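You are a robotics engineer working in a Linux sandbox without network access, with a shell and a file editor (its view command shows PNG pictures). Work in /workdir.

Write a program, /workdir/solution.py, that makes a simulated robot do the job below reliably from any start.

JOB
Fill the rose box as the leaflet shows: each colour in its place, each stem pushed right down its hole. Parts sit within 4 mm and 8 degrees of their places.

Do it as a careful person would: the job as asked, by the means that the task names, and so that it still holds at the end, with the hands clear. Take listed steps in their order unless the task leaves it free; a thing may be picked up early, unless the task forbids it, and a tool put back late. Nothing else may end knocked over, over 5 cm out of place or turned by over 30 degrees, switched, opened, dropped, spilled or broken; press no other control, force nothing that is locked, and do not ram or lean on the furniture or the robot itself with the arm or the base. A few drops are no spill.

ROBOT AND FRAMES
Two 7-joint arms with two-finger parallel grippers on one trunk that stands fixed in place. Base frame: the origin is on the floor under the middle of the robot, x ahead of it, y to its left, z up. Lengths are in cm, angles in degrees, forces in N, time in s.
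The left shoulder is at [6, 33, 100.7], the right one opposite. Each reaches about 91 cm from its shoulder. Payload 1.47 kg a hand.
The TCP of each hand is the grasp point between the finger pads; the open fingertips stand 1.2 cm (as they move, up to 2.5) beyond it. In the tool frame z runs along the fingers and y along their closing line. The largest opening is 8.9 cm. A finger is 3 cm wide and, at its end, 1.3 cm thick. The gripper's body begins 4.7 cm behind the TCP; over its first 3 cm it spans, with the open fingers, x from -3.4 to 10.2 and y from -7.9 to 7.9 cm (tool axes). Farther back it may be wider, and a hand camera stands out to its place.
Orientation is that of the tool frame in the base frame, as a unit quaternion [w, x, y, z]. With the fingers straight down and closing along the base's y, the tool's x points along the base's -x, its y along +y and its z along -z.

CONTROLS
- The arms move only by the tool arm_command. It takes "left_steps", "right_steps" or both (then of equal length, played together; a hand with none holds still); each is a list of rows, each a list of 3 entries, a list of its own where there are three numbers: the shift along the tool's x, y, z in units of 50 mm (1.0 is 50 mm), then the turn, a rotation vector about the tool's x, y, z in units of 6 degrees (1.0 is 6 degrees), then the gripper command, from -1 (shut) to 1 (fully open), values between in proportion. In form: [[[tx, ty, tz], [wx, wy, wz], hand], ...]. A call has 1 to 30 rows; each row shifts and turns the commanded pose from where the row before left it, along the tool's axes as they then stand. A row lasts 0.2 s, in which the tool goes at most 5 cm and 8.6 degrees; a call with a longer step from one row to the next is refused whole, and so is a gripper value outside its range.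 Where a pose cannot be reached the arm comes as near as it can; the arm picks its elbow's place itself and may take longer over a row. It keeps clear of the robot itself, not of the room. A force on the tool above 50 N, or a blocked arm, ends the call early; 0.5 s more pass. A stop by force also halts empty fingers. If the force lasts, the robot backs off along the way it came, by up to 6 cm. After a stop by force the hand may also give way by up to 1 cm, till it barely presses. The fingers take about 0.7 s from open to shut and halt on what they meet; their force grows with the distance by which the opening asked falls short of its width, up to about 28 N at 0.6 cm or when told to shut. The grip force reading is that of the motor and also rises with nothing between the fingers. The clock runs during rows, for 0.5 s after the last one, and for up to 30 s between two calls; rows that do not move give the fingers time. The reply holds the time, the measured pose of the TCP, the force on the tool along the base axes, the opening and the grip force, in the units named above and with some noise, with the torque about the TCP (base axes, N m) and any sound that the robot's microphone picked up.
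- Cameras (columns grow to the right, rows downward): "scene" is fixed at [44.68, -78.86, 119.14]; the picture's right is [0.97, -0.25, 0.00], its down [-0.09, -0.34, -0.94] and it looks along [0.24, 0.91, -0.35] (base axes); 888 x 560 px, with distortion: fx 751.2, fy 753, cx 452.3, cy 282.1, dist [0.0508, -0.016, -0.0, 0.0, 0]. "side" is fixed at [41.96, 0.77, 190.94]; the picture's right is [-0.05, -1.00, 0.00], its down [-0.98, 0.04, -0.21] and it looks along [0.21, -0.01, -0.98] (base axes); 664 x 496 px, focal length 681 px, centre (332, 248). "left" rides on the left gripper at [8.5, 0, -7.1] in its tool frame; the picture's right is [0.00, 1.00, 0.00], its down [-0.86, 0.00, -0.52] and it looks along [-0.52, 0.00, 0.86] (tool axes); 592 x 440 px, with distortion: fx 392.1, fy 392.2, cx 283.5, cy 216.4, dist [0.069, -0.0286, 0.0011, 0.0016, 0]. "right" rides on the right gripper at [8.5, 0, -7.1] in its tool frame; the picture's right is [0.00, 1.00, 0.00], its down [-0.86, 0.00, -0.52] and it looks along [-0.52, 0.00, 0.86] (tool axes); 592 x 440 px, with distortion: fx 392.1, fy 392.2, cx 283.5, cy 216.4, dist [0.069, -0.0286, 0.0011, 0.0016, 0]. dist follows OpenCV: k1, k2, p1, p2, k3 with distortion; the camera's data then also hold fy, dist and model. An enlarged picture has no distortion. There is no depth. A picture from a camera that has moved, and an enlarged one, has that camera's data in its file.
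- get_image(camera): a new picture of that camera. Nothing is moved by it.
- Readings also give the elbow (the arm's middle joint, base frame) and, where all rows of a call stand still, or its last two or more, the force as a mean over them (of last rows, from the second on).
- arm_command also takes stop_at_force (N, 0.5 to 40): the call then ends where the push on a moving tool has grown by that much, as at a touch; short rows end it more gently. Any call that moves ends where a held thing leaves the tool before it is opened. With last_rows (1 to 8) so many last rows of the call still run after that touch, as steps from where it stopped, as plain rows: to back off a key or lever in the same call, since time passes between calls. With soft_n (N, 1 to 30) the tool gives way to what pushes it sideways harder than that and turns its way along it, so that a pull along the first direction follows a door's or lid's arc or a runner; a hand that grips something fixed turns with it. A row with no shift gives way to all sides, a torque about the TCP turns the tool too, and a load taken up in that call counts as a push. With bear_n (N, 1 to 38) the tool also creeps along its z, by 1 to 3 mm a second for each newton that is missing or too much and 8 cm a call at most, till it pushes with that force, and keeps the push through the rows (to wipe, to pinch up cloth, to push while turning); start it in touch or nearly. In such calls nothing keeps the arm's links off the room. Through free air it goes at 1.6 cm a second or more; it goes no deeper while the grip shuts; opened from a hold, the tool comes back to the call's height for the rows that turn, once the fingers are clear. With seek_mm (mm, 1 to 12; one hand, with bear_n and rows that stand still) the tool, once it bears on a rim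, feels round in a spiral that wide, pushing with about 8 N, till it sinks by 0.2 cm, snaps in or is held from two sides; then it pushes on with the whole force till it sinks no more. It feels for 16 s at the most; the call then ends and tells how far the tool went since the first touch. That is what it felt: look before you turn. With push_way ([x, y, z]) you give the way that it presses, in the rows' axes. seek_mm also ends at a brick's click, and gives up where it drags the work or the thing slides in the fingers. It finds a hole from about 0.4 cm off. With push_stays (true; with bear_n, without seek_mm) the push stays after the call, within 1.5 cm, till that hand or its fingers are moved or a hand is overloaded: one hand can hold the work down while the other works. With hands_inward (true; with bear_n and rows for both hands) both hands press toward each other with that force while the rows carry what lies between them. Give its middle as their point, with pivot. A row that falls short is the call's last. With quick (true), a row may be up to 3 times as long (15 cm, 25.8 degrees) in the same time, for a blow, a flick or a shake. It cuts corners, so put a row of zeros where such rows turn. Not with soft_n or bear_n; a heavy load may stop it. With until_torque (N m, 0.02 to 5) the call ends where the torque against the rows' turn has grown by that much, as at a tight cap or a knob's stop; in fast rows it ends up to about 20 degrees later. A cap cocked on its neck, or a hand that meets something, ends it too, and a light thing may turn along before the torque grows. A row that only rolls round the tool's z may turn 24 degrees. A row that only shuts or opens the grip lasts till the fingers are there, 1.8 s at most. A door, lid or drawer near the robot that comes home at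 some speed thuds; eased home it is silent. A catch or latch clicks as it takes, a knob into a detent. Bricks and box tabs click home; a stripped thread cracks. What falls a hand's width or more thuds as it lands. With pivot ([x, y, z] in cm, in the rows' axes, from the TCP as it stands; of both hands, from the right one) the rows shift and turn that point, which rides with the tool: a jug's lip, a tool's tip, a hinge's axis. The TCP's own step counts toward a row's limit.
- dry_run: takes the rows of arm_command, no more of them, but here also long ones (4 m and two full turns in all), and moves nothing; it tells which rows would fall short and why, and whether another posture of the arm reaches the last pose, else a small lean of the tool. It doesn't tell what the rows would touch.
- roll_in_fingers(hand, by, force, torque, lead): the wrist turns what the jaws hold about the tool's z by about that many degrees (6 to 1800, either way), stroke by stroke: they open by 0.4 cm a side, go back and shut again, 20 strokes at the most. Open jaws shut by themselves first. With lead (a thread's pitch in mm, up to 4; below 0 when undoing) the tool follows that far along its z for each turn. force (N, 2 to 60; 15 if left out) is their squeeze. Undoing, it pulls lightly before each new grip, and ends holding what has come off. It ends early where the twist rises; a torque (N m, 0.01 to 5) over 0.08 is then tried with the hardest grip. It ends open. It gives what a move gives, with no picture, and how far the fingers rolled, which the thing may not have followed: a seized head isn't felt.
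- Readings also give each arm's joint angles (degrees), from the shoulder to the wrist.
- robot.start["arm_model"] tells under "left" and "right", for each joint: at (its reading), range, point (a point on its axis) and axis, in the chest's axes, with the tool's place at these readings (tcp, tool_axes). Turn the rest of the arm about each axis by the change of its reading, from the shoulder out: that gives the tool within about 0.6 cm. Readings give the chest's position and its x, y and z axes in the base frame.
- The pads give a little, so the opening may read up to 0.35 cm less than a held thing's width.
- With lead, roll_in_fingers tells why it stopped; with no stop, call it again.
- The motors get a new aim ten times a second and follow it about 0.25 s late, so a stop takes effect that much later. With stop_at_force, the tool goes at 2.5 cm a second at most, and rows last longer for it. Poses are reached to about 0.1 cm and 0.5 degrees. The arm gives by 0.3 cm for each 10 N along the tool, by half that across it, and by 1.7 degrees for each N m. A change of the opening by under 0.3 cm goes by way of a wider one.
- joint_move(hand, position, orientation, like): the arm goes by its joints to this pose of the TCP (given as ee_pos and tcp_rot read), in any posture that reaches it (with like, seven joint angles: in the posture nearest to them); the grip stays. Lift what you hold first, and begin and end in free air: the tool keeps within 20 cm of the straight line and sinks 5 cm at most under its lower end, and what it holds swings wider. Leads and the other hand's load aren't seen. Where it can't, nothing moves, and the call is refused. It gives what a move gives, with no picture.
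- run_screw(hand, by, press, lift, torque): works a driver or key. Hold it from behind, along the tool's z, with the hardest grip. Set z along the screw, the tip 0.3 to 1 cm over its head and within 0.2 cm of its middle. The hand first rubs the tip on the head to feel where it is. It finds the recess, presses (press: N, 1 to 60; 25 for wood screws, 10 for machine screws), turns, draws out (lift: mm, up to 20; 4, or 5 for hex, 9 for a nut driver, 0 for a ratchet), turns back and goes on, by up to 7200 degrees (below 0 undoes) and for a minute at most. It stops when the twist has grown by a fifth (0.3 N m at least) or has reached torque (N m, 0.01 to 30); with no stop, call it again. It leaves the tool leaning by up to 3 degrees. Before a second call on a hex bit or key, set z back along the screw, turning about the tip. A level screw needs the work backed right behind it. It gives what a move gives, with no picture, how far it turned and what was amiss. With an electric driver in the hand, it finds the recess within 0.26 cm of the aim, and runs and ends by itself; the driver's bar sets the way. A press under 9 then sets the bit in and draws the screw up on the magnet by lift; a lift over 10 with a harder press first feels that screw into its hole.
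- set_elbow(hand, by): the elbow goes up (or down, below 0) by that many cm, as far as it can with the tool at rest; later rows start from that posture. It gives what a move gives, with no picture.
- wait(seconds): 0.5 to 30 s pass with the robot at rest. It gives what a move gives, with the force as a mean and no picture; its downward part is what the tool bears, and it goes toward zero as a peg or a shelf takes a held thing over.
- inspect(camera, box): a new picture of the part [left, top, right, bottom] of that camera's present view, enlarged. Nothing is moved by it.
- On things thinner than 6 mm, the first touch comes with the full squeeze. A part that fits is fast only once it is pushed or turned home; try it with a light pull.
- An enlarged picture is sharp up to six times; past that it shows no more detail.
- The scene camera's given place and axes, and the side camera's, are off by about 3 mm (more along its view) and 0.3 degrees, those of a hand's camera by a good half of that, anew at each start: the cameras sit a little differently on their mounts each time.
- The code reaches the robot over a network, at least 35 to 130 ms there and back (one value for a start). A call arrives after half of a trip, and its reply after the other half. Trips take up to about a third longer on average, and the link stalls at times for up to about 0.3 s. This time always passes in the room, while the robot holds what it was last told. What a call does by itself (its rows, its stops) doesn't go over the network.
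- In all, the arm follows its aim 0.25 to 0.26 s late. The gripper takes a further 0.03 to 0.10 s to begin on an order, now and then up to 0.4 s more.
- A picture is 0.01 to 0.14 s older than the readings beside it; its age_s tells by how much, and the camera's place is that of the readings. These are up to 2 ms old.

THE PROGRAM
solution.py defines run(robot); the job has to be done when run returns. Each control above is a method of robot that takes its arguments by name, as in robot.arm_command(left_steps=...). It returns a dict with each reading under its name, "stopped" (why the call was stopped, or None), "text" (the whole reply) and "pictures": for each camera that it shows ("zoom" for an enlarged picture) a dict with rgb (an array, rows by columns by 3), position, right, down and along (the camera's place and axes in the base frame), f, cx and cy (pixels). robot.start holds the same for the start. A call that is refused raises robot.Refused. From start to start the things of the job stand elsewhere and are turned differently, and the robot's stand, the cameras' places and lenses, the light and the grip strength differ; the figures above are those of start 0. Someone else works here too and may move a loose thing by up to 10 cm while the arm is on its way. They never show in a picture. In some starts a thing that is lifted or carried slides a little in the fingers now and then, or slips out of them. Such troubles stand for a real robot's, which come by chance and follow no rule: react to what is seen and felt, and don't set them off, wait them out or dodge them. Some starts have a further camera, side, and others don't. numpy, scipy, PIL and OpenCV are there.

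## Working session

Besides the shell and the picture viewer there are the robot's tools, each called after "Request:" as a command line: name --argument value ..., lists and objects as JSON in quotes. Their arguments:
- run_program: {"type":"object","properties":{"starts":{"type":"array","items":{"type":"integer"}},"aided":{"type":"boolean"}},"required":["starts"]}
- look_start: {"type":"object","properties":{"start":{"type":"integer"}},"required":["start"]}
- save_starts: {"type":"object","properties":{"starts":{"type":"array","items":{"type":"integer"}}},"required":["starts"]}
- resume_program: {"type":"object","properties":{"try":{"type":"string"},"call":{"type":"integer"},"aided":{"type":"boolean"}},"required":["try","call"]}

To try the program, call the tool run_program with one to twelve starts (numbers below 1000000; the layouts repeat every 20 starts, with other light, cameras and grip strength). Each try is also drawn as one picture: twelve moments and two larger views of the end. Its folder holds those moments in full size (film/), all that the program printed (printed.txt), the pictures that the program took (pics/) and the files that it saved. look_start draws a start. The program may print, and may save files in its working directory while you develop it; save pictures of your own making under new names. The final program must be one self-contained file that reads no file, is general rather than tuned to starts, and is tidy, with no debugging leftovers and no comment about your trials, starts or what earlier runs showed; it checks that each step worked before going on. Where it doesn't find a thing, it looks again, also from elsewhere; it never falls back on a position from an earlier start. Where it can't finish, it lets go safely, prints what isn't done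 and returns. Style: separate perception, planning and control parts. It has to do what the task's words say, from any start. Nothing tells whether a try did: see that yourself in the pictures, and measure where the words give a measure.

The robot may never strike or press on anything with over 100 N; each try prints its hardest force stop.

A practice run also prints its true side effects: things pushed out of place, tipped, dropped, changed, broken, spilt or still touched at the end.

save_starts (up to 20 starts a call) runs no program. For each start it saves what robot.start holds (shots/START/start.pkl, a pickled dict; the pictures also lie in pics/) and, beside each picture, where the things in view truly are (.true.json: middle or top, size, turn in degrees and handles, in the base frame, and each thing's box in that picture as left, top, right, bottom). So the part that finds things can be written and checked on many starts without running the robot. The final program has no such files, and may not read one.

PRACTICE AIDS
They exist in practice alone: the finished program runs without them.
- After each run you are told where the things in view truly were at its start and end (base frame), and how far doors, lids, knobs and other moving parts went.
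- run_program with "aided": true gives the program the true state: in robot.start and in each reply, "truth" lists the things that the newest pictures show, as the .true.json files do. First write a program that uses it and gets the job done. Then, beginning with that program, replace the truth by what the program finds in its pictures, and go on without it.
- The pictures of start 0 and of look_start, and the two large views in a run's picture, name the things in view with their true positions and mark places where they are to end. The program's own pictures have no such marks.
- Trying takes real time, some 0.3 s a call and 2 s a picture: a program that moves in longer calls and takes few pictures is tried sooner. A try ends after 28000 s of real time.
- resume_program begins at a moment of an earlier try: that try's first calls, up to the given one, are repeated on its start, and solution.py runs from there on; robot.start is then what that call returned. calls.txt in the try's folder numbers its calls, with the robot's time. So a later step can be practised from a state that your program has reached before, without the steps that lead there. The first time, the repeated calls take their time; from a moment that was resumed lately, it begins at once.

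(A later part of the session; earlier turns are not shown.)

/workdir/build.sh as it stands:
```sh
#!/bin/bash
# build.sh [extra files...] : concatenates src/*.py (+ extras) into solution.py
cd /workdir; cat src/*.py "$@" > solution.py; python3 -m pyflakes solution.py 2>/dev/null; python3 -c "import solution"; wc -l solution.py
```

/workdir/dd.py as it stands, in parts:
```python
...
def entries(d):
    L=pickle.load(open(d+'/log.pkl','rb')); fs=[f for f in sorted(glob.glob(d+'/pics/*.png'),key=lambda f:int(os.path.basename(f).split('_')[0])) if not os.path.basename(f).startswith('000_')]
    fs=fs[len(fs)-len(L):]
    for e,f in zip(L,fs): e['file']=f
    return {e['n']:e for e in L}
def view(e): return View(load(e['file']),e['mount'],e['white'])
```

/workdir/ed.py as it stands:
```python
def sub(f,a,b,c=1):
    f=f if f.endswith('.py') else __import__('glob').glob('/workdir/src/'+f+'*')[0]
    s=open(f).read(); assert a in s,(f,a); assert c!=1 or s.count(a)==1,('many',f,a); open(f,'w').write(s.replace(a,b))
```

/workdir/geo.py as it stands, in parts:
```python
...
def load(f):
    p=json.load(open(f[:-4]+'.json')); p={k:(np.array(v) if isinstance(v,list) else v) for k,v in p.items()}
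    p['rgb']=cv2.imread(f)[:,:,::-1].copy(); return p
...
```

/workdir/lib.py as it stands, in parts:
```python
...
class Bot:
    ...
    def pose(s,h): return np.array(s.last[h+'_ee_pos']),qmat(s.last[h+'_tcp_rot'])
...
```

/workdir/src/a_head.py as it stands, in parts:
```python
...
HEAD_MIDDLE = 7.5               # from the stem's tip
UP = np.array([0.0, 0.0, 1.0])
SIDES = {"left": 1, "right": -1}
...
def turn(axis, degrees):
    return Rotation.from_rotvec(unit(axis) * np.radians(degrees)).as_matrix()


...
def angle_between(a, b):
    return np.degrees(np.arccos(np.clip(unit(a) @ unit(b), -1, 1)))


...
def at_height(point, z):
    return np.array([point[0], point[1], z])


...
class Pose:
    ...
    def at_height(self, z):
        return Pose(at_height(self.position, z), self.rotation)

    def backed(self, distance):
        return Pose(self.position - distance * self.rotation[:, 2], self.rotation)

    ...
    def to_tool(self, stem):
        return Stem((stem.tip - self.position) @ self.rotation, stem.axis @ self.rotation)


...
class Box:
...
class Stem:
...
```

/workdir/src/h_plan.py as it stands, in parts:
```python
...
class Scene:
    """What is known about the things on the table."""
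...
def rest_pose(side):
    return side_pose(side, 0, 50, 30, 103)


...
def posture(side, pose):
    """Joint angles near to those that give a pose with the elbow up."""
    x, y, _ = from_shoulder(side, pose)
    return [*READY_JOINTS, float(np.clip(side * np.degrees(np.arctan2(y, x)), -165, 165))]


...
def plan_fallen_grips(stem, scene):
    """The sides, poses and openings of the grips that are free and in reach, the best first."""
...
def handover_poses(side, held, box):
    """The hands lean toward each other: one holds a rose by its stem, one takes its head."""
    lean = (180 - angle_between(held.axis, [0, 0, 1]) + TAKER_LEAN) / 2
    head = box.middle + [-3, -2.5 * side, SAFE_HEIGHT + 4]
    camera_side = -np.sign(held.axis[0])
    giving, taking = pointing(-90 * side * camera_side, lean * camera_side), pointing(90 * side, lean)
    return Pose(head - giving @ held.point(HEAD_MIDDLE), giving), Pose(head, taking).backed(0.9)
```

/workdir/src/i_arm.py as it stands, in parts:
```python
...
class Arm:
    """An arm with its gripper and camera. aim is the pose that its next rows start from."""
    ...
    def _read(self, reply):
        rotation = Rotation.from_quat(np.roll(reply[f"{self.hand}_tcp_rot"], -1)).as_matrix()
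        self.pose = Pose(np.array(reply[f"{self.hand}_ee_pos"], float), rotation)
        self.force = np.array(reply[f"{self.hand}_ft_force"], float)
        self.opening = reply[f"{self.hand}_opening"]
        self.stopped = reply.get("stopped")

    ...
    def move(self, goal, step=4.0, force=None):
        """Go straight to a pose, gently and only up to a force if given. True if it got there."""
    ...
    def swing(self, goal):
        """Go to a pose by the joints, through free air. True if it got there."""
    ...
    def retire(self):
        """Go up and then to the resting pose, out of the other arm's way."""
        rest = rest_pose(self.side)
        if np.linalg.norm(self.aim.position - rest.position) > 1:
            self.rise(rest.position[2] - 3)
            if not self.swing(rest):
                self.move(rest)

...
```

```bash
cd /workdir && sed -n 1,400p runs/016_start9/log.txt | grep -v -E "arm_c|fit_box" | cut -c1-220 | sed -n 20,170p
```

```text
< search_leaflet [red pink white pink pink white pink red]
> fill [1]
> choose_rose [1]
< choose_rose pink[67.91 19.97 82.73]:1.00
> pick [pink[67.91 19.97 82.73]:1.00 1]
   ~ find_heads [View#25] -> [pink[67.89 20.09 82.73]:1.00]
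< pick left
> bring_over [left 1]
> carry_height [[67.98 20.14 75.13] [73.93  2.98 81.03]]
< carry_height 2.00
> sight_stem [left 1]
   ~ measure_stem [View#33] -> Stem[73.89  3.25 83.29][-0.5 -1.3]z1.00
< sight_stem True
> insert [left 1]
< insert True
> push_home [left 1]
   ~ head_spin [View#30] -> 0
< push_home True
> let_go [left]
   ~ find_heads [View#43] -> [pink[74.11  2.95 83.53]:0.95]
   ~ seated_head [View#43] -> pink[73.96  2.98 83.53]:1.00
< fill True
> fill [0]
> choose_rose [0]
< choose_rose red[68.45 27.67 82.73]:1.00
> pick [red[68.45 27.67 82.73]:1.00 0]
   ~ find_heads [View#46] -> [red[68.42 27.64 82.73]:1.00]
< pick left
> bring_over [left 0]
> carry_height [[68.56 27.57 75.33] [74.37  9.37 81.03]]
< carry_height 2.00
DROPPED
<! bring_over Trouble('the rose slipped out of the fingers')
> free_hands []
> recover [0]
> search_lost [[74.41  9.23 92.23] red]
> look_for_fallen [[74.41  9.23 92.23] red]
59 r joint 77.2 [49.98, -30.08, 103.05] F [-1.0, 0.6, -0.1] op 8.86 0.0 j [-19.7, -16.1, 16.4, 125.6, 18.5, 61.0, 121.8] 
   T 61 [('r', [63.6, 16.2, 79.3], -102.0, 180)]
   T 63 [('r', [63.6, 16.2, 79.3], -102.0, 180)]
   T 65 [('r', [63.6, 16.2, 79.3], -102.0, 180)]
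   ~ find_fallen [[View#61 View#63 View#65]] -> Stem[ 72.49 -17.86  81.28][ 14.4 -51. ]z-0.38
67 l joint 87.2 [49.95, 30.03, 102.97] F [0.4, 0.7, -0.6] op 8.85 0.1 j [-19.6, -15.9, 16.4, 125.4, 18.4, 61.3, 121.9] 
   T 69 [('r', [63.6, 16.2, 79.3], -102.0, 180)]
   T 71 [('r', [63.6, 16.2, 79.3], -102.0, 180)]
   T 73 [('r', [63.6, 16.2, 79.3], -102.0, 180)]
   ~ find_fallen [[View#69 View#71 View#73]] -> None
> count_all []
75 r joint 97.9 [49.98, -30.02, 102.97] F [-0.2, -0.2, -0.1] op 8.86 0.1 j [-25.1, -16.2, 21.4, 125.1, 19.8, 61.9, 121.0] 
   T 77 [('r', [63.6, 16.2, 79.3], -102.0, 180)]
   T 79 [('r', [63.6, 16.2, 79.3], -102.0, 180)]
   ~ find_heads [View#79] -> [pink[76.37 27.13 82.73]:1.00 white[75.82 19.64 82.73]:0.86 pink[62.63 19.39 82.73]:0.75]
80 l joint 104.9 [49.98, 30.03, 103.04] F [0.7, -0.1, -0.4] op 8.85 0.0 j [-19.7, -15.8, 16.6, 125.1, 18.0, 61.5, 122.0] 
   T 82 [('r', [63.6, 16.2, 79.3], -102.0, 180)]
   T 84 [('r', [63.6, 16.2, 79.3], -102.0, 180)]
   ~ find_heads [View#84] -> [pink[ 72.87 -27.9   82.73]:1.00 pink[ 73.26 -20.3   82.73]:1.00 red[ 64.64 -27.54  82.73]:1.00 white[ 65.36 -19.69  82.73]:0.92]
85 r joint 111.7 [49.98, -29.97, 102.94] F [0.4, 0.8, 0.5] op 8.86 0.0 j [-19.8, -15.9, 16.7, 125.5, 18.4, 61.1, 121.7] 
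> choose_rose [0]
   T 87 [('r', [63.6, 16.2, 79.3], -102.0, 180)]
   ~ find_heads [View#87] -> [pink[76.41 27.14 82.73]:1.00 white[75.9  19.67 82.73]:0.85 pink[62.6  19.37 82.73]:0.79]
   T 89 [('r', [63.6, 16.2, 79.3], -102.0, 180)]
   ~ find_heads [View#89] -> [pink[76.45 27.13 82.73]:1.00 white[75.92 19.64 82.73]:0.93 pink[62.78 19.12 82.73]:0.83]
   T 91 [('r', [63.6, 16.2, 79.3], -102.0, 180)]
   ~ find_heads [View#91] -> [pink[76.25 27.18 82.73]:0.98 red[61.23 20.17 82.73]:0.83 white[75.72 19.7  82.73]:0.83]
< choose_rose red[61.23 20.17 82.73]:0.83
> pick [red[61.23 20.17 82.73]:0.83 0]
   T 94 [('r', [63.6, 16.2, 79.3], -102.0, 180)]
   ~ find_heads [View#94] -> []
<! pick Trouble('the red rose is no longer where it stood')
> free_hands []
> recover [0]
> search_lost [[61.23 20.17 82.73] red]
> look_for_fallen [[61.23 20.17 82.73] red]
100 r joint 129.4 [50.04, -29.96, 102.99] F [-0.2, -0.6, -1.1] op 8.86 0.1 j [-20.9, -15.9, 17.8, 125.3, 18.6, 61.3, 121.8] 
   T 102 [('r', [63.6, 16.2, 79.3], -102.0, 180)]
   T 104 [('r', [63.6, 16.2, 79.3], -102.0, 180)]
   T 106 [('r', [63.6, 16.2, 79.3], -102.0, 180)]
   ~ find_fallen [[View#102 View#104 View#106]] -> Stem[63.82 15.99 83.36][-2.2  1.4]z-1.00
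   T 108 [('r', [63.6, 16.2, 79.3], -102.0, 180)]
   T 110 [('r', [63.6, 16.2, 79.3], -102.0, 180)]
   T 112 [('r', [63.6, 16.2, 79.3], -102.0, 180)]
   ~ find_fallen [[View#108 View#110 View#112]] -> Stem[63.79 15.98 83.5 ][-2.8  3.2]z-1.00
< look_for_fallen Stem[63.79 15.98 83.5 ][-2.8  3.2]z-1.00
< search_lost Stem[63.79 15.98 83.5 ][-2.8  3.2]z-1.00
> pick_fallen [Stem[63.79 15.98 83.5 ][-2.8  3.2]z-1.00]
115 l joint 152.1 [64.31, 19.7, 100.0] F [-0.4, -0.1, 0.2] op 2.44 0.0 j [-16.9, 30.3, 21.2, 79.7, 29.5, 79.5, -100.6] 
< pick_fallen left
> hand_over [left]
121 REFUSED joint_move it found no way there; nothing moved
<! hand_over Trouble('the other hand did not get the rose')
<! recover Trouble('the other hand did not get the rose')
> free_hands []
> put_down [left]
123 r joint 169.2 [50.01, -29.96, 102.96] F [-0.6, -0.3, -0.7] op 8.86 0.1 j [-20.5, -15.8, 17.4, 125.3, 18.4, 61.4, 121.9] 
124 l joint 170.0 [63.8, 17.17, 100.01] F [0.8, 0.1, 0.6] op 0.6 26.5 j [-15.9, 29.3, 23.0, 81.8, 29.6, 77.1, -98.8] 
> let_go [left]
> recover [0]
> search_lost [[63.87 17.25 82.65] red]
> look_for_fallen [[63.87 17.25 82.65] red]
   T 133 [('r', [63.4, 16.5, 79.3], -104.0, 180)]
   T 135 [('r', [63.4, 16.5, 79.3], -104.0, 180)]
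   T 137 [('r', [63.4, 16.5, 79.3], -104.0, 180)]
   ~ find_fallen [[View#133 View#135 View#137]] -> Stem[63.6  16.14 83.39][-3.3  4.3]z-1.00
   T 139 [('r', [63.4, 16.5, 79.3], -104.0, 180)]
   T 141 [('r', [63.4, 16.5, 79.3], -104.0, 180)]
   T 143 [('r', [63.4, 16.5, 79.3], -104.0, 180)]
   ~ find_fallen [[View#139 View#141 View#143]] -> Stem[63.57 16.25 83.45][-2.9  3. ]z-1.00
< look_for_fallen Stem[63.57 16.25 83.45][-2.9  3. ]z-1.00
< search_lost Stem[63.57 16.25 83.45][-2.9  3. ]z-1.00
> pick_fallen [Stem[63.57 16.25 83.45][-2.9  3. ]z-1.00]
146 l joint 208.7 [64.19, 20.54, 100.12] F [0.7, 0.5, -0.4] op 2.39 0.1 j [-20.1, 32.0, 21.4, 79.9, 36.1, 82.2, -105.4] 
< pick_fallen left
> hand_over [left]
153 REFUSED joint_move it found no way there; nothing moved
<! hand_over Trouble('the other hand did not get the rose')
<! recover Trouble('the other hand did not get the rose')
> free_hands []
> put_down [left]
155 r joint 226.2 [50.03, -30.0, 102.99] F [-0.3, -0.4, 0.1] op 8.86 0.1 j [-20.2, -15.8, 17.1, 125.2, 18.3, 61.4, 122.0] 
156 l joint 227.1 [63.69, 17.63, 100.05] F [0.4, 0.2, 0.3] op 0.58 26.7 j [-19.1, 30.9, 23.6, 82.5, 36.2, 79.2, -103.8] 
> let_go [left]
> recover [0]
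> search_lost [[63.69 17.5  82.46] red]
> look_for_fallen [[63.69 17.5  82.46] red]
   T 165 [('r', [63.1, 16.3, 79.3], -104.0, 180)]
   T 167 [('r', [63.1, 16.3, 79.3], -104.0, 180)]
   T 169 [('r', [63.1, 16.3, 79.3], -104.0, 180)]
   ~ find_fallen [[View#165 View#167 View#169]] -> Stem[63.33 15.97 83.44][-2.8  4.7]z-1.00
   T 171 [('r', [63.1, 16.3, 79.3], -104.0, 180)]
   T 173 [('r', [63.1, 16.3, 79.3], -104.0, 180)]
   T 175 [('r', [63.1, 16.3, 79.3], -104.0, 180)]
   ~ find_fallen [[View#171 View#173 View#175]] -> Stem[63.31 16.06 83.51][-2.8  3.4]z-1.00
< look_for_fallen Stem[63.31 16.06 83.51][-2.8  3.4]z-1.00
< search_lost Stem[63.31 16.06 83.51][-2.8  3.4]z-1.00
> pick_fallen [Stem[63.31 16.06 83.51][-2.8  3.4]z-1.00]
178 l joint 268.9 [63.75, 19.17, 100.04] F [0.3, -0.3, 0.2] op 2.37 0.0 j [-9.2, 26.1, 14.4, 82.2, 26.2, 77.2, -96.8] 
< pick_fallen left
> hand_over [left]
184 REFUSED joint_move it found no way there; nothing moved
<! hand_over Trouble('the other hand did not get the rose')
<! recover Trouble('the other hand did not get the rose')
> free_hands []
> put_down [left]
187 r joint 286.0 [49.98, -30.0, 102.97] F [0.4, 0.3, -0.3] op 8.86 0.1 j [-19.8, -15.9, 16.7, 125.3, 18.2, 61.4, 122.0] 
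188 l joint 286.8 [63.36, 17.09, 100.07] F [-0.8, -0.4, 0.1] op 0.6 27.4 j [-8.7, 25.6, 16.3, 83.3, 25.7, 75.5, -95.0] 
> let_go [left]
> recover [0]
> search_lost [[63.46 17.04 82.86] red]
> look_for_fallen [[63.46 17.04 82.86] red]
   T 197 [('r', [63.0, 16.5, 79.3], -105.0, 180)]
   T 199 [('r', [63.0, 16.5, 79.3], -105.0, 180)]
```

```bash
cd /workdir && cat dd.py | head -50; python3 - <<'E'
import pickle
s=pickle.load(open('shots/0/start.pkl','rb'))
m=s['arm_model']['left']
print(m)
E
```

```text
# loader for harness runs
import pickle,glob,re,os,sys,time
from geo import load; from mont import mont
exec(''.join(open(f).read() for f in sorted(glob.glob('/workdir/src/*.py'))))
np.set_printoptions(precision=2,suppress=True,linewidth=170)
def entries(d):
    L=pickle.load(open(d+'/log.pkl','rb')); fs=[f for f in sorted(glob.glob(d+'/pics/*.png'),key=lambda f:int(os.path.basename(f).split('_')[0])) if not os.path.basename(f).startswith('000_')]
    fs=fs[len(fs)-len(L):]
    for e,f in zip(L,fs): e['file']=f
    return {e['n']:e for e in L}
def view(e): return View(load(e['file']),e['mount'],e['white'])
{'at': [-34.79, -15.0, -8.25, 124.29, -2.25, 70.58, 137.99], 'range': [[-175.0, 175.0], [-116.0, 118.0], [-175.0, 175.0], [-3.0, 181.0], [-175.0, 175.0], [-95.0, 178.0], [-175.0, 175.0]], 'point': [[6.0, 33.0, 0.0], [6.0, 33.0, 0.0], [-0.23, 28.67, 28.3], [3.46, 32.16, 29.65], [29.17, 55.72, 25.56], [29.17, 55.72, 25.56], [34.82, 60.81, 15.86]], 'axis': [[0.0, 0.0, -1.0], [-0.5706, 0.8213, 0.0], [0.2125, 0.1477, -0.9659], [-0.6784, 0.7337, -0.0371], [-0.7008, -0.6312, 0.3325], [-0.6693, 0.743, -0.0001], [0.0, 0.0001, 1.0]], 'slides': [False, False, False, False, False, False, False], 'tcp': [34.82, 60.81, 0.88], 'tool_axes': [[-1.0, -0.0001, 0.0], [-0.0001, 1.0, -0.0001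], [0.0, -0.0001, -1.0]]}
```

```bash
cd /workdir && sed -n 405,420p runs/016_start6/log.txt | cut -c1-220; sed -n 450,475p runs/016_start6/log.txt | cut -c1-220;  sed -n 565,578p runs/016_start6/log.txt | cut -c1-220
```

```text
< look_for_fallen Stem[60.51  2.98 89.82][0.7 2.5]z-1.00
< search_lost Stem[60.51  2.98 89.82][0.7 2.5]z-1.00
> pick_fallen [Stem[60.51  2.98 89.82][0.7 2.5]z-1.00]
249 l arm_c 316.0 [58.46, 12.91, 96.14] F [-0.1, -0.2, -0.5] op 2.36 0.0 j 148.7 
250 l arm_c 317.2 [58.52, 12.93, 100.27] F [0.0, -0.5, 0.8] op 2.36 0.0 j 149.1 
251 l joint 319.6 [56.88, 3.02, 100.12] F [-1.6, 0.4, 0.2] op 2.36 0.0 j [29.2, 3.9, 5.6, 119.2, -46.6, 30.7, 66.1] 
252 l arm_c 323.7 [56.96, 3.11, 92.02] F [0.0, -0.1, 0.0] op 2.36 0.1 j 82.3 
253 l arm_c 326.1 [59.51, 3.1, 89.0] F [-0.7, 0.8, -0.8] op 2.36 0.0 j 85.8 
254 l arm_c 327.1 [59.52, 3.09, 89.02] F [0.4, -0.1, 1.2] op 0.61 27.0 j 85.8 
255 l arm_c 329.4 [59.41, 2.96, 100.13] F [0.4, -0.8, -0.4] op 0.58 26.7 j 64.1 
< pick_fallen left
> hand_over [left]
256 r arm_c 330.2 [50.01, -29.97, 103.0] F [0.0, 0.0, 0.8] op 8.88 0.1 j 122.4 
257 REFUSED joint_move it found no way there; nothing moved
258 r arm_c 331.6 [48.42, -31.79, 111.8] F [-0.2, 0.6, 0.1] op 8.88 0.0 j 122.6 
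<! hand_over Trouble('the other hand did not get the rose')
< look_for_fallen Stem[60.43  3.21 89.86][-0.9  1.6]z-1.00
< search_lost Stem[60.43  3.21 89.86][-0.9  1.6]z-1.00
> pick_fallen [Stem[60.43  3.21 89.86][-0.9  1.6]z-1.00]
279 l arm_c 365.3 [58.56, 13.35, 96.02] F [0.4, 0.7, 1.0] op 2.35 0.0 j 142.5 
280 l arm_c 366.6 [58.36, 13.3, 100.02] F [0.4, 0.5, -0.3] op 2.35 0.0 j 144.5 
281 l joint 368.9 [56.71, 3.27, 100.06] F [-0.6, 0.7, -0.2] op 2.35 0.0 j [43.4, 3.5, -9.0, 119.8, -45.2, 30.2, 66.5] 
282 l arm_c 372.9 [56.63, 3.41, 92.19] F [0.2, -0.3, -0.6] op 2.35 0.1 j 80.5 
283 l arm_c 375.4 [59.38, 3.33, 88.92] F [-1.1, 0.1, 1.0] op 2.35 0.0 j 82.9 
284 l arm_c 376.6 [59.37, 3.31, 88.94] F [-0.1, -0.2, 0.3] op 0.56 27.1 j 82.9 
285 l arm_c 379.0 [59.33, 3.36, 100.08] F [0.9, -0.1, -0.5] op 0.56 26.9 j 63.0 
< pick_fallen left
> hand_over [left]
286 r arm_c 379.7 [50.01, -29.99, 103.0] F [0.2, 0.2, 0.7] op 8.88 0.0 j 122.4 
287 l joint 383.1 [61.86, 3.55, 101.28] F [-0.1, -0.5, 0.0] op 0.56 27.4 j [-38.6, 44.5, 60.1, 101.7, 60.0, 54.3, 58.8] 
288 l arm_c 384.0 [61.85, 3.53, 101.25] F [0.6, -0.6, -0.6] op 0.56 26.7 j 58.8 
289 r joint 386.0 [61.88, -12.28, 105.19] F [0.3, 0.1, -0.1] op 8.88 0.0 j [-31.2, 28.7, 34.3, 99.8, 71.1, 78.1, 58.1] 
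290 r arm_c 387.2 [61.89, -8.34, 104.72] F [0.8, -0.1, 1.0] op 8.88 0.0 j 57.5 
291 r arm_c 390.2 [61.97, -3.15, 104.07] F [-0.1, 0.7, -0.2] op 8.88 0.0 j 57.0 
292 r arm_c 391.8 [61.91, -3.18, 104.07] F [-1.1, -1.8, 0.3] op 4.4 27.8 j 57.0 
293 l arm_c 392.8 [61.85, 3.53, 101.25] F [0.3, 0.2, -0.7] op 2.39 0.1 j 58.1 
294 l arm_c 394.3 [61.89, 12.82, 102.43] F [0.2, 0.5, -0.2] op 2.39 0.0 j 59.9 
295 l joint 396.3 [49.95, 30.03, 103.04] F [0.1, 0.6, 0.7] op 2.39 0.0 j [-19.5, -15.9, 16.3, 125.4, 18.6, 61.3, 121.8] 
< hand_over right
296 r joint 398.8 [64.66, -12.23, 98.96] F [-0.5, 0.1, -0.6] op 4.4 28.0 j [31.2, 13.7, -16.6, 105.3, 28.0, 40.6, 131.1] 
297 l arm_c 400.6 [51.45, 13.4, 94.42] F [-0.5, -0.7, 0.3] op 8.89 0.0 j 112.1 
> bring_over [right 5]
> pick_fallen [Stem[61.22  4.36 88.75][-6.4 37.1]z-0.75]
352 l arm_c 484.4 [59.05, 16.19, 96.36] F [0.2, -0.4, 0.0] op 2.36 0.2 j 145.4 
353 l arm_c 485.6 [59.09, 16.05, 100.14] F [-0.2, 0.1, 0.4] op 2.36 0.0 j 145.7 
354 l joint 490.2 [60.95, 5.73, 100.17] F [0.3, 0.0, -0.5] op 2.36 0.0 j [26.4, 28.6, 0.0, 72.6, 0.0, 78.8, -54.0] 
355 l arm_c 493.9 [60.86, 5.71, 93.06] F [0.7, -0.6, -0.1] op 2.36 0.0 j -53.7 
356 l arm_c 496.5 [60.86, 5.75, 88.73] F [-0.2, -0.7, 0.5] op 2.36 0.0 j -53.7 
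357 l arm_c 497.5 [60.86, 5.75, 88.74] F [0.0, -0.1, 0.1] op 0.6 27.0 j -53.7 
358 l arm_c 499.8 [61.02, 5.7, 100.19] F [-0.4, 0.2, -0.1] op 0.6 26.0 j -53.6 
< pick_fallen left
> hand_over [left]
359 r arm_c 500.6 [50.04, -29.97, 103.03] F [-0.6, 1.4, -0.4] op 8.89 0.1 j 122.5 
360 REFUSED joint_move it found no way there; nothing moved
361 r arm_c 502.0 [48.65, -31.57, 111.52] F [0.4, 0.2, 0.2] op 8.89 0.0 j 122.9 
<! hand_over Trouble('the other hand did not get the rose')
```

```bash
cd /workdir && awk '/> fill \[3\]/{c=1} c' runs/016_start9/log.txt | grep -v -E "arm_c|fit_box|joint|   T " | cut -c1-200 | head -90; grep "   T " runs/016_start9/log.txt | sed -n '60,62p;100,101p'
```

```text
> fill [3]
> choose_rose [3]
< choose_rose pink[ 73.26 -20.3   82.73]:1.00
> pick [pink[ 73.26 -20.3   82.73]:1.00 3]
   ~ find_heads [View#307] -> [pink[ 73.28 -20.24  82.73]:1.00]
< pick right
> bring_over [right 3]
> carry_height [[ 73.2  -20.12  75.22] [73.17 -9.8  81.03]]
< carry_height 2.00
DROPPED
<! bring_over Trouble('the rose slipped out of the fingers')
> free_hands []
> recover [3]
> search_lost [[73.43 -9.91 92.26] pink]
> look_for_fallen [[73.43 -9.91 92.26] pink]
   ~ find_fallen [[View#322 View#324 View#326]] -> None
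> count_all []
   ~ find_heads [View#332] -> [pink[76.37 27.13 82.73]:1.00 red[74.96  8.5  82.73]:0.98 white[75.81 19.65 82.73]:0.86]
   ~ find_heads [View#337] -> [pink[ 72.87 -27.87  82.73]:1.00 red[ 64.67 -27.51  82.73]:1.00]
> look_for_fallen [[ 66.   -10.    92.26] pink]
   ~ find_fallen [[View#339 View#341 View#343]] -> Stem[ 75.53 -17.83  75.81][-53.9  13.7]z0.24
   ~ find_fallen [[View#345 View#347 View#349]] -> None
> look_for_fallen [[ 82.   -14.    92.26] pink]
   ~ find_fallen [[View#351 View#353 View#355]] -> None
> look_for_fallen [[66.   10.   92.26] pink]
   ~ find_fallen [[View#359 View#361 View#363]] -> Stem[79.63 11.9  80.03][-42.1 -13.2]z0.64
   ~ find_fallen [[View#365 View#367 View#369]] -> None
> look_for_fallen [[ 66.   -32.    92.26] pink]
   ~ find_fallen [[View#373 View#375 View#377]] -> None
> look_for_fallen [[82.   14.   92.26] pink]
   ~ find_fallen [[View#381 View#383 View#385]] -> None
> look_for_fallen [[ 46.   -10.    92.26] pink]
   ~ find_fallen [[View#389 View#391 View#393]] -> Stem[74.01  8.44 81.34][38.3 38.4]z-0.32
   ~ find_fallen [[View#397 View#399 View#401]] -> None
> look_for_fallen [[ 82.   -38.    92.26] pink]
   ~ find_fallen [[View#405 View#407 View#409]] -> None
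> look_for_fallen [[46.   10.   92.26] pink]
   ~ find_fallen [[View#413 View#415 View#417]] -> Stem[ 77.3  -14.37  80.94][-6.3 56.8]z0.07
   ~ find_fallen [[View#421 View#423 View#425]] -> None
> look_for_fallen [[ 46.   -32.    92.26] pink]
   ~ find_fallen [[View#427 View#429 View#431]] -> Stem[73.55  9.18 81.34][41.6 36.4]z-0.26
   ~ find_fallen [[View#435 View#437 View#439]] -> None
> look_for_fallen [[66.   32.   92.26] pink]
   ~ find_fallen [[View#441 View#443 View#445]] -> Stem[80.38  9.13 79.53][-45.7   7.8]z0.59
   ~ find_fallen [[View#447 View#449 View#451]] -> None
> look_for_fallen [[ 66.   -54.    92.26] pink]
   ~ find_fallen [[View#455 View#457 View#459]] -> None
> look_for_fallen [[82.   38.   92.26] pink]
   ~ find_fallen [[View#463 View#465 View#467]] -> None
> look_for_fallen [[46.   32.   92.26] pink]
   ~ find_fallen [[View#469 View#471 View#473]] -> Stem[80.83  9.95 80.09][-52.7  -0.6]z0.39
   ~ find_fallen [[View#475 View#477 View#479]] -> None
> look_for_fallen [[ 46.   -54.    92.26] pink]
   ~ find_fallen [[View#483 View#485 View#487]] -> Stem[ 63.5  -29.22  81.1 ][28.7 45.5]z-0.34
   ~ find_fallen [[View#489 View#491 View#493]] -> None
> look_for_fallen [[66.   54.   92.26] pink]
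   ~ find_fallen [[View#497 View#499 View#501]] -> None
> look_for_fallen [[46.   54.   92.26] pink]
   ~ find_fallen [[View#503 View#505 View#507]] -> Stem[74.18 10.75 81.43][ 21.  -51.9]z-0.21
   ~ find_fallen [[View#509 View#511 View#513]] -> None
> choose_rose [3]
< choose_rose pink[ 72.87 -27.87  82.73]:1.00
> pick [pink[ 72.87 -27.87  82.73]:1.00 3]
   ~ find_heads [View#518] -> [pink[ 72.81 -27.85  82.73]:1.00]
< pick right
> bring_over [right 3]
> carry_height [[ 72.82 -27.89  75.21] [73.19 -9.83 81.03]]
< carry_height 6.00
> sight_stem [right 3]
   ~ measure_stem [View#526] -> Stem[73.04 -9.51 82.92][ 1.1 -1.2]z1.00
< sight_stem True
> insert [right 3]
< insert True
> push_home [right 3]
   ~ head_spin [View#312] -> -2
< push_home True
> let_go [right]
   ~ find_heads [View#536] -> [pink[73.26 -9.83 83.53]:0.97]
   ~ seated_head [View#536] -> pink[73.17 -9.81 83.53]:1.00
< fill True
> fill [6]
> choose_rose [6]
   ~ find_heads [View#538] -> [red[ 64.63 -27.54  82.73]:1.00 pink[73.69 -9.13 82.73]:1.00]
   ~ find_heads [View#540] -> [red[ 64.67 -27.64  82.73]:1.00 pink[73.81 -9.15 82.73]:0.99]
   ~ find_heads [View#542] -> [red[ 64.81 -27.29  82.73]:1.00]
   ~ find_heads [View#544] -> [red[ 64.62 -27.23  82.73]:1.00]
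   ~ find_heads [View#546] -> [red[ 64.95 -27.42  82.73]:1.00 pink[73.7  -9.41 82.73]:0.99 white[74.15 -2.82 82.73]:0.95]
< choose_rose pink[76.37 27.13 82.73]:1.00
> pick [pink[76.37 27.13 82.73]:1.00 6]
   ~ find_heads [View#549] -> [pink[76.41 27.11 82.73]:1.00]
   T 369 [('p', [71.2, -16.6, 76.6], -102.0, 83)]
   T 373 [('p', [71.2, -16.6, 76.6], -102.0, 83)]
   T 375 [('p', [71.2, -16.6, 76.6], -102.0, 83)]
   T 469 [('p', [71.2, -16.6, 76.6], -102.0, 83)]
   T 471 [('p', [71.2, -16.6, 76.6], -102.0, 83)]
```

```bash
cd /workdir && cat mont.py && python3 - <<'E'
from dd import *
E_=entries('runs/016_start9')
ims=[view(E_[n]).rgb for n in (322,324,326,339,341,343,345,347,349)]
ims=[cv2.resize(i,None,fx=.75,fy=.75,interpolation=cv2.INTER_AREA) for i in ims]
im=np.vstack([np.hstack(ims[i:i+3]) for i in (0,3,6)])
cv2.imwrite('pics/m1.png',cv2.cvtColor(np.clip(im*1.5,0,255).astype(np.uint8),cv2.COLOR_RGB2BGR))
E
```

```text
import sys, cv2, numpy as np
def mont(files,out,cols=3,h=None,label=True):
    ims=[cv2.imread(f) if isinstance(f,str) else f for f in files]
    if h: ims=[cv2.resize(i,(int(i.shape[1]*h/i.shape[0]),h),interpolation=cv2.INTER_AREA) for i in ims]
    H=max(i.shape[0] for i in ims); W=max(i.shape[1] for i in ims)
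    rows=(len(ims)+cols-1)//cols
    M=np.zeros((H*rows,W*cols,3),np.uint8)
    for k,i in enumerate(ims):
        i=i.copy()
        if label and isinstance(files[k],str): cv2.putText(i,files[k].split('/')[-1][:-4],(3,14),0,.5,(0,255,255),1)
        M[k//cols*H:k//cols*H+i.shape[0],k%cols*W:k%cols*W+i.shape[1]]=i
    cv2.imwrite(out,M)
if __name__=='__main__':
    mont(sys.argv[4:],sys.argv[1],int(sys.argv[2]),int(sys.argv[3]))
```

View /workdir/pics/m1.png

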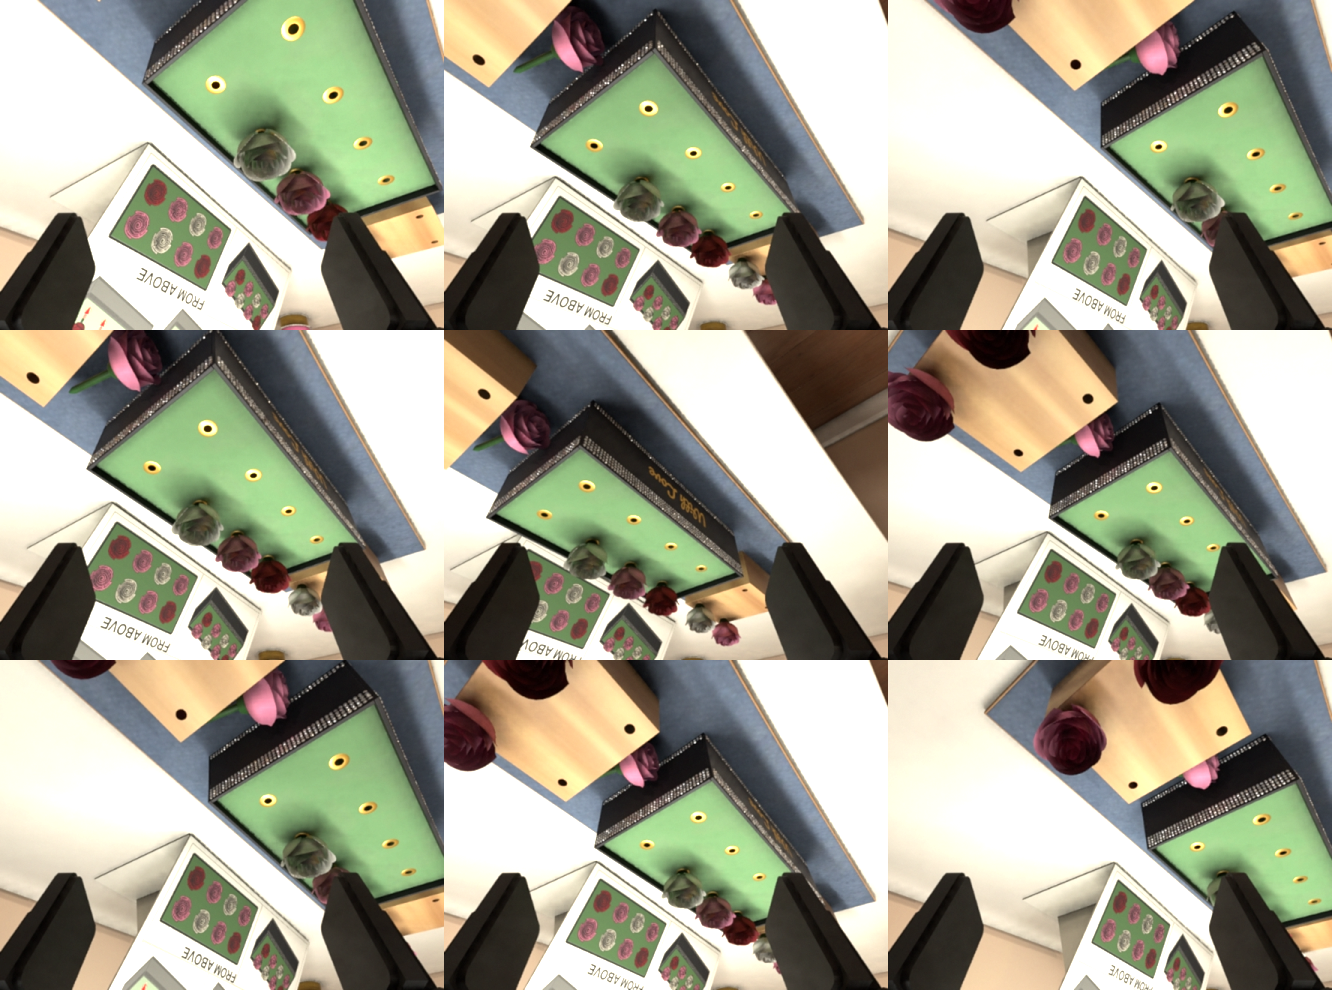

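```bash
cd /workdir && cat > x4.py <<'E'

def run(robot):
    arms = {side: Arm(robot, hand) for hand, side in SIDES.items()}
    for a in arms.values(): a.retire()
    rng=np.random.default_rng(1)
    f=open('log.txt','w')
    n=0
    while n<45:
        box=Box(np.array([rng.uniform(64.8,70.5),0,81.]),0); sc=Scene(box,box)
        kind=rng.integers(3); yaw=rng.uniform(0,360)
        head=box.middle+[rng.uniform(-4,4),rng.uniform(-10,10),2.2]
        tilt=[178,143,83][kind]
        ax=turn(UP,yaw)@np.array([np.sin(np.radians(tilt)),0,np.cos(np.radians(tilt))])
        stem=Stem(head-HEAD_MIDDLE*ax,ax)
        gs=plan_fallen_grips(stem,sc)
        if not gs: continue
        side,grip,op=gs[min(rng.integers(6),len(gs)-1)]
        if op>3: continue
        n+=1
        arm=arms[side]; taker=arms[-side]
        if not arm.swing(grip.at_height(100)): print('nostart',file=f); continue
        held=grip.to_tool(stem)
        giving,taking=handover_poses(side,held,box)
        res=[arm.swing(giving)]
        if not res[-1]:
            res.append(arm.swing(rest_pose(side))); res.append(arm.swing(giving))
        t=None
        if res[-1]:
            t=taker.swing(taking.backed(9))
            if t: t=taker.move(taking.backed(5)); taker.move(taking.backed(9))
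        else:
            q=np.roll(Rotation.from_matrix(giving.rotation).as_quat(), 1)
            try: robot.joint_move(hand=arm.hand,position=giving.position.tolist(),orientation=q.tolist()); t='nolike ok'
            except robot.Refused: t='nolike refused'
            arm._read(robot.wait(seconds=.5)); arm.aim=arm.pose
        print(side,kind,round(box.middle[0]),'ang',round(angle_between(held.axis,[0,0,1])),'flip',held.axis[0]>0,'j7',round(posture(side,giving)[6]),res,t,file=f,flush=True)
        taker.retire(); arm.retire()
E
./build.sh x4.py
```

```text
1484 solution.py
```

Request:
run_program --starts '[6]' --aided true

```text
start 6: the program ran to its end; ended at 751 s after 323 calls; force stops 0; side effects: none; picture: runs/017_start6/film.png
truly, at the start (base frame, cm): rose box middle [64.8, 0.2, 78.3], turned -90.0 degrees; red rose middle [60.8, -27.3, 79.7], turned -90.0 degrees; pink rose middle [60.8, 20.2, 79.7], turned -90.0 degrees; white rose middle [68.8, 20.2, 79.7], turned -90.0 degrees; pink rose middle [68.8, -19.8, 79.7], turned -90.0 degrees; pink rose middle [68.8, 27.7, 79.7], turned -90.0 degrees; white rose middle [60.8, -19.8, 79.7], turned -90.0 degrees; pink rose middle [68.8, -27.3, 79.7], turned -90.0 degrees; red rose middle [60.8, 27.7, 79.7], turned -90.0 degrees
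truly, at the end (base frame, cm): rose box middle [64.8, 0.2, 78.3], turned -90.0 degrees; red rose middle [60.8, -27.3, 79.7], turned -90.0 degrees; pink rose middle [60.8, 20.2, 79.7], turned -90.0 degrees; white rose middle [68.8, 20.2, 79.7], turned -90.0 degrees; pink rose middle [68.8, -19.8, 79.7], turned -90.0 degrees; pink rose middle [68.8, 27.7, 79.7], turned -90.0 degrees; white rose middle [60.8, -19.8, 79.7], turned -90.0 degrees; pink rose middle [68.8, -27.3, 79.7], turned -90.0 degrees; red rose middle [60.8, 27.7, 79.7], turned -90.0 degrees; flower stand middle [64.8, 23.9, 77.5], turned -90.0 degrees; flower stand middle [64.8, -23.6, 77.5], turned -90.0 degrees; rose box project board middle [64.8, 0.2, 74.4], turned -90.0 degrees
```

```bash
cd /workdir && sort -k7,7 -k5,5n runs/017_start6/log.txt
```

```text
1 1 66 ang 37 flip False j7 93 [True] True
1 0 65 ang 38 flip False j7 93 [True] True
1 1 68 ang 38 flip False j7 93 [True] True
-1 0 65 ang 39 flip False j7 93 [True] True
1 0 67 ang 39 flip False j7 93 [True] True
-1 0 69 ang 40 flip False j7 93 [True] True
1 0 66 ang 40 flip False j7 94 [True] True
-1 0 67 ang 41 flip False j7 94 [False, True, True] True
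1 0 68 ang 41 flip False j7 94 [True] True
-1 0 68 ang 42 flip False j7 94 [True] True
-1 1 70 ang 42 flip False j7 94 [True] True
1 0 68 ang 42 flip False j7 94 [True] True
-1 1 65 ang 43 flip False j7 94 [True] True
-1 1 67 ang 46 flip False j7 95 [True] True
-1 1 68 ang 46 flip False j7 95 [True] True
1 1 67 ang 49 flip False j7 96 [True] True
-1 1 70 ang 61 flip False j7 98 [True] True
-1 2 69 ang 65 flip False j7 99 [True] True
-1 2 67 ang 81 flip False j7 103 [True] True
-1 2 68 ang 81 flip False j7 103 [True] True
-1 2 67 ang 83 flip False j7 104 [True] True
-1 2 69 ang 92 flip False j7 105 [True] True
-1 2 69 ang 94 flip False j7 106 [True] True
1 2 69 ang 96 flip False j7 106 [True] True
-1 2 69 ang 100 flip False j7 107 [True] True
-1 2 69 ang 100 flip False j7 107 [True] True
-1 2 65 ang 103 flip False j7 109 [True] True
1 2 68 ang 104 flip False j7 108 [True] True
-1 2 67 ang 105 flip False j7 108 [True] True
-1 2 69 ang 105 flip False j7 108 [True] True
1 2 66 ang 110 flip False j7 110 [True] True
1 2 68 ang 110 flip False j7 109 [True] True
1 2 67 ang 111 flip False j7 110 [True] True
1 2 69 ang 112 flip False j7 110 [True] True
1 2 69 ang 121 flip False j7 111 [True] True
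1 0 66 ang 38 flip True j7 -87 [True] True
1 0 67 ang 38 flip True j7 -87 [True] True
1 0 69 ang 39 flip True j7 -87 [True] True
-1 0 69 ang 40 flip True j7 -87 [True] True
1 0 65 ang 40 flip True j7 -87 [True] True
1 0 69 ang 40 flip True j7 -87 [True] True
1 0 66 ang 42 flip True j7 -86 [True] True
1 0 69 ang 42 flip True j7 -86 [False, True, True] True
1 1 66 ang 49 flip True j7 -84 [True] True
1 1 67 ang 56 flip True j7 -83 [True] True
```

```bash
cd /workdir && cat ed.py && python3 - <<'E'
from ed import sub
sub('i_','''    def swing(self, goal):
        """Go to a pose by the joints, through free air. True if it got there."""
        quaternion''','''    def swing(self, goal):
        """Go to a pose by the joints, if need be by way of the resting pose. True if it got there."""
        return self._swing(goal) or self._swing(rest_pose(self.side)) and self._swing(goal)

    def _swing(self, goal):
        quaternion''')
sub('i_','''            if not self.swing(rest):
                self.move(rest)''','''            if not self._swing(rest):
                self.move(rest)''')
E
./build.sh dev.py
```

```text
def sub(f,a,b,c=1):
    f=f if f.endswith('.py') else __import__('glob').glob('/workdir/src/'+f+'*')[0]
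    s=open(f).read(); assert a in s,(f,a); assert c!=1 or s.count(a)==1,('many',f,a); open(f,'w').write(s.replace(a,b))
1526 solution.py
```

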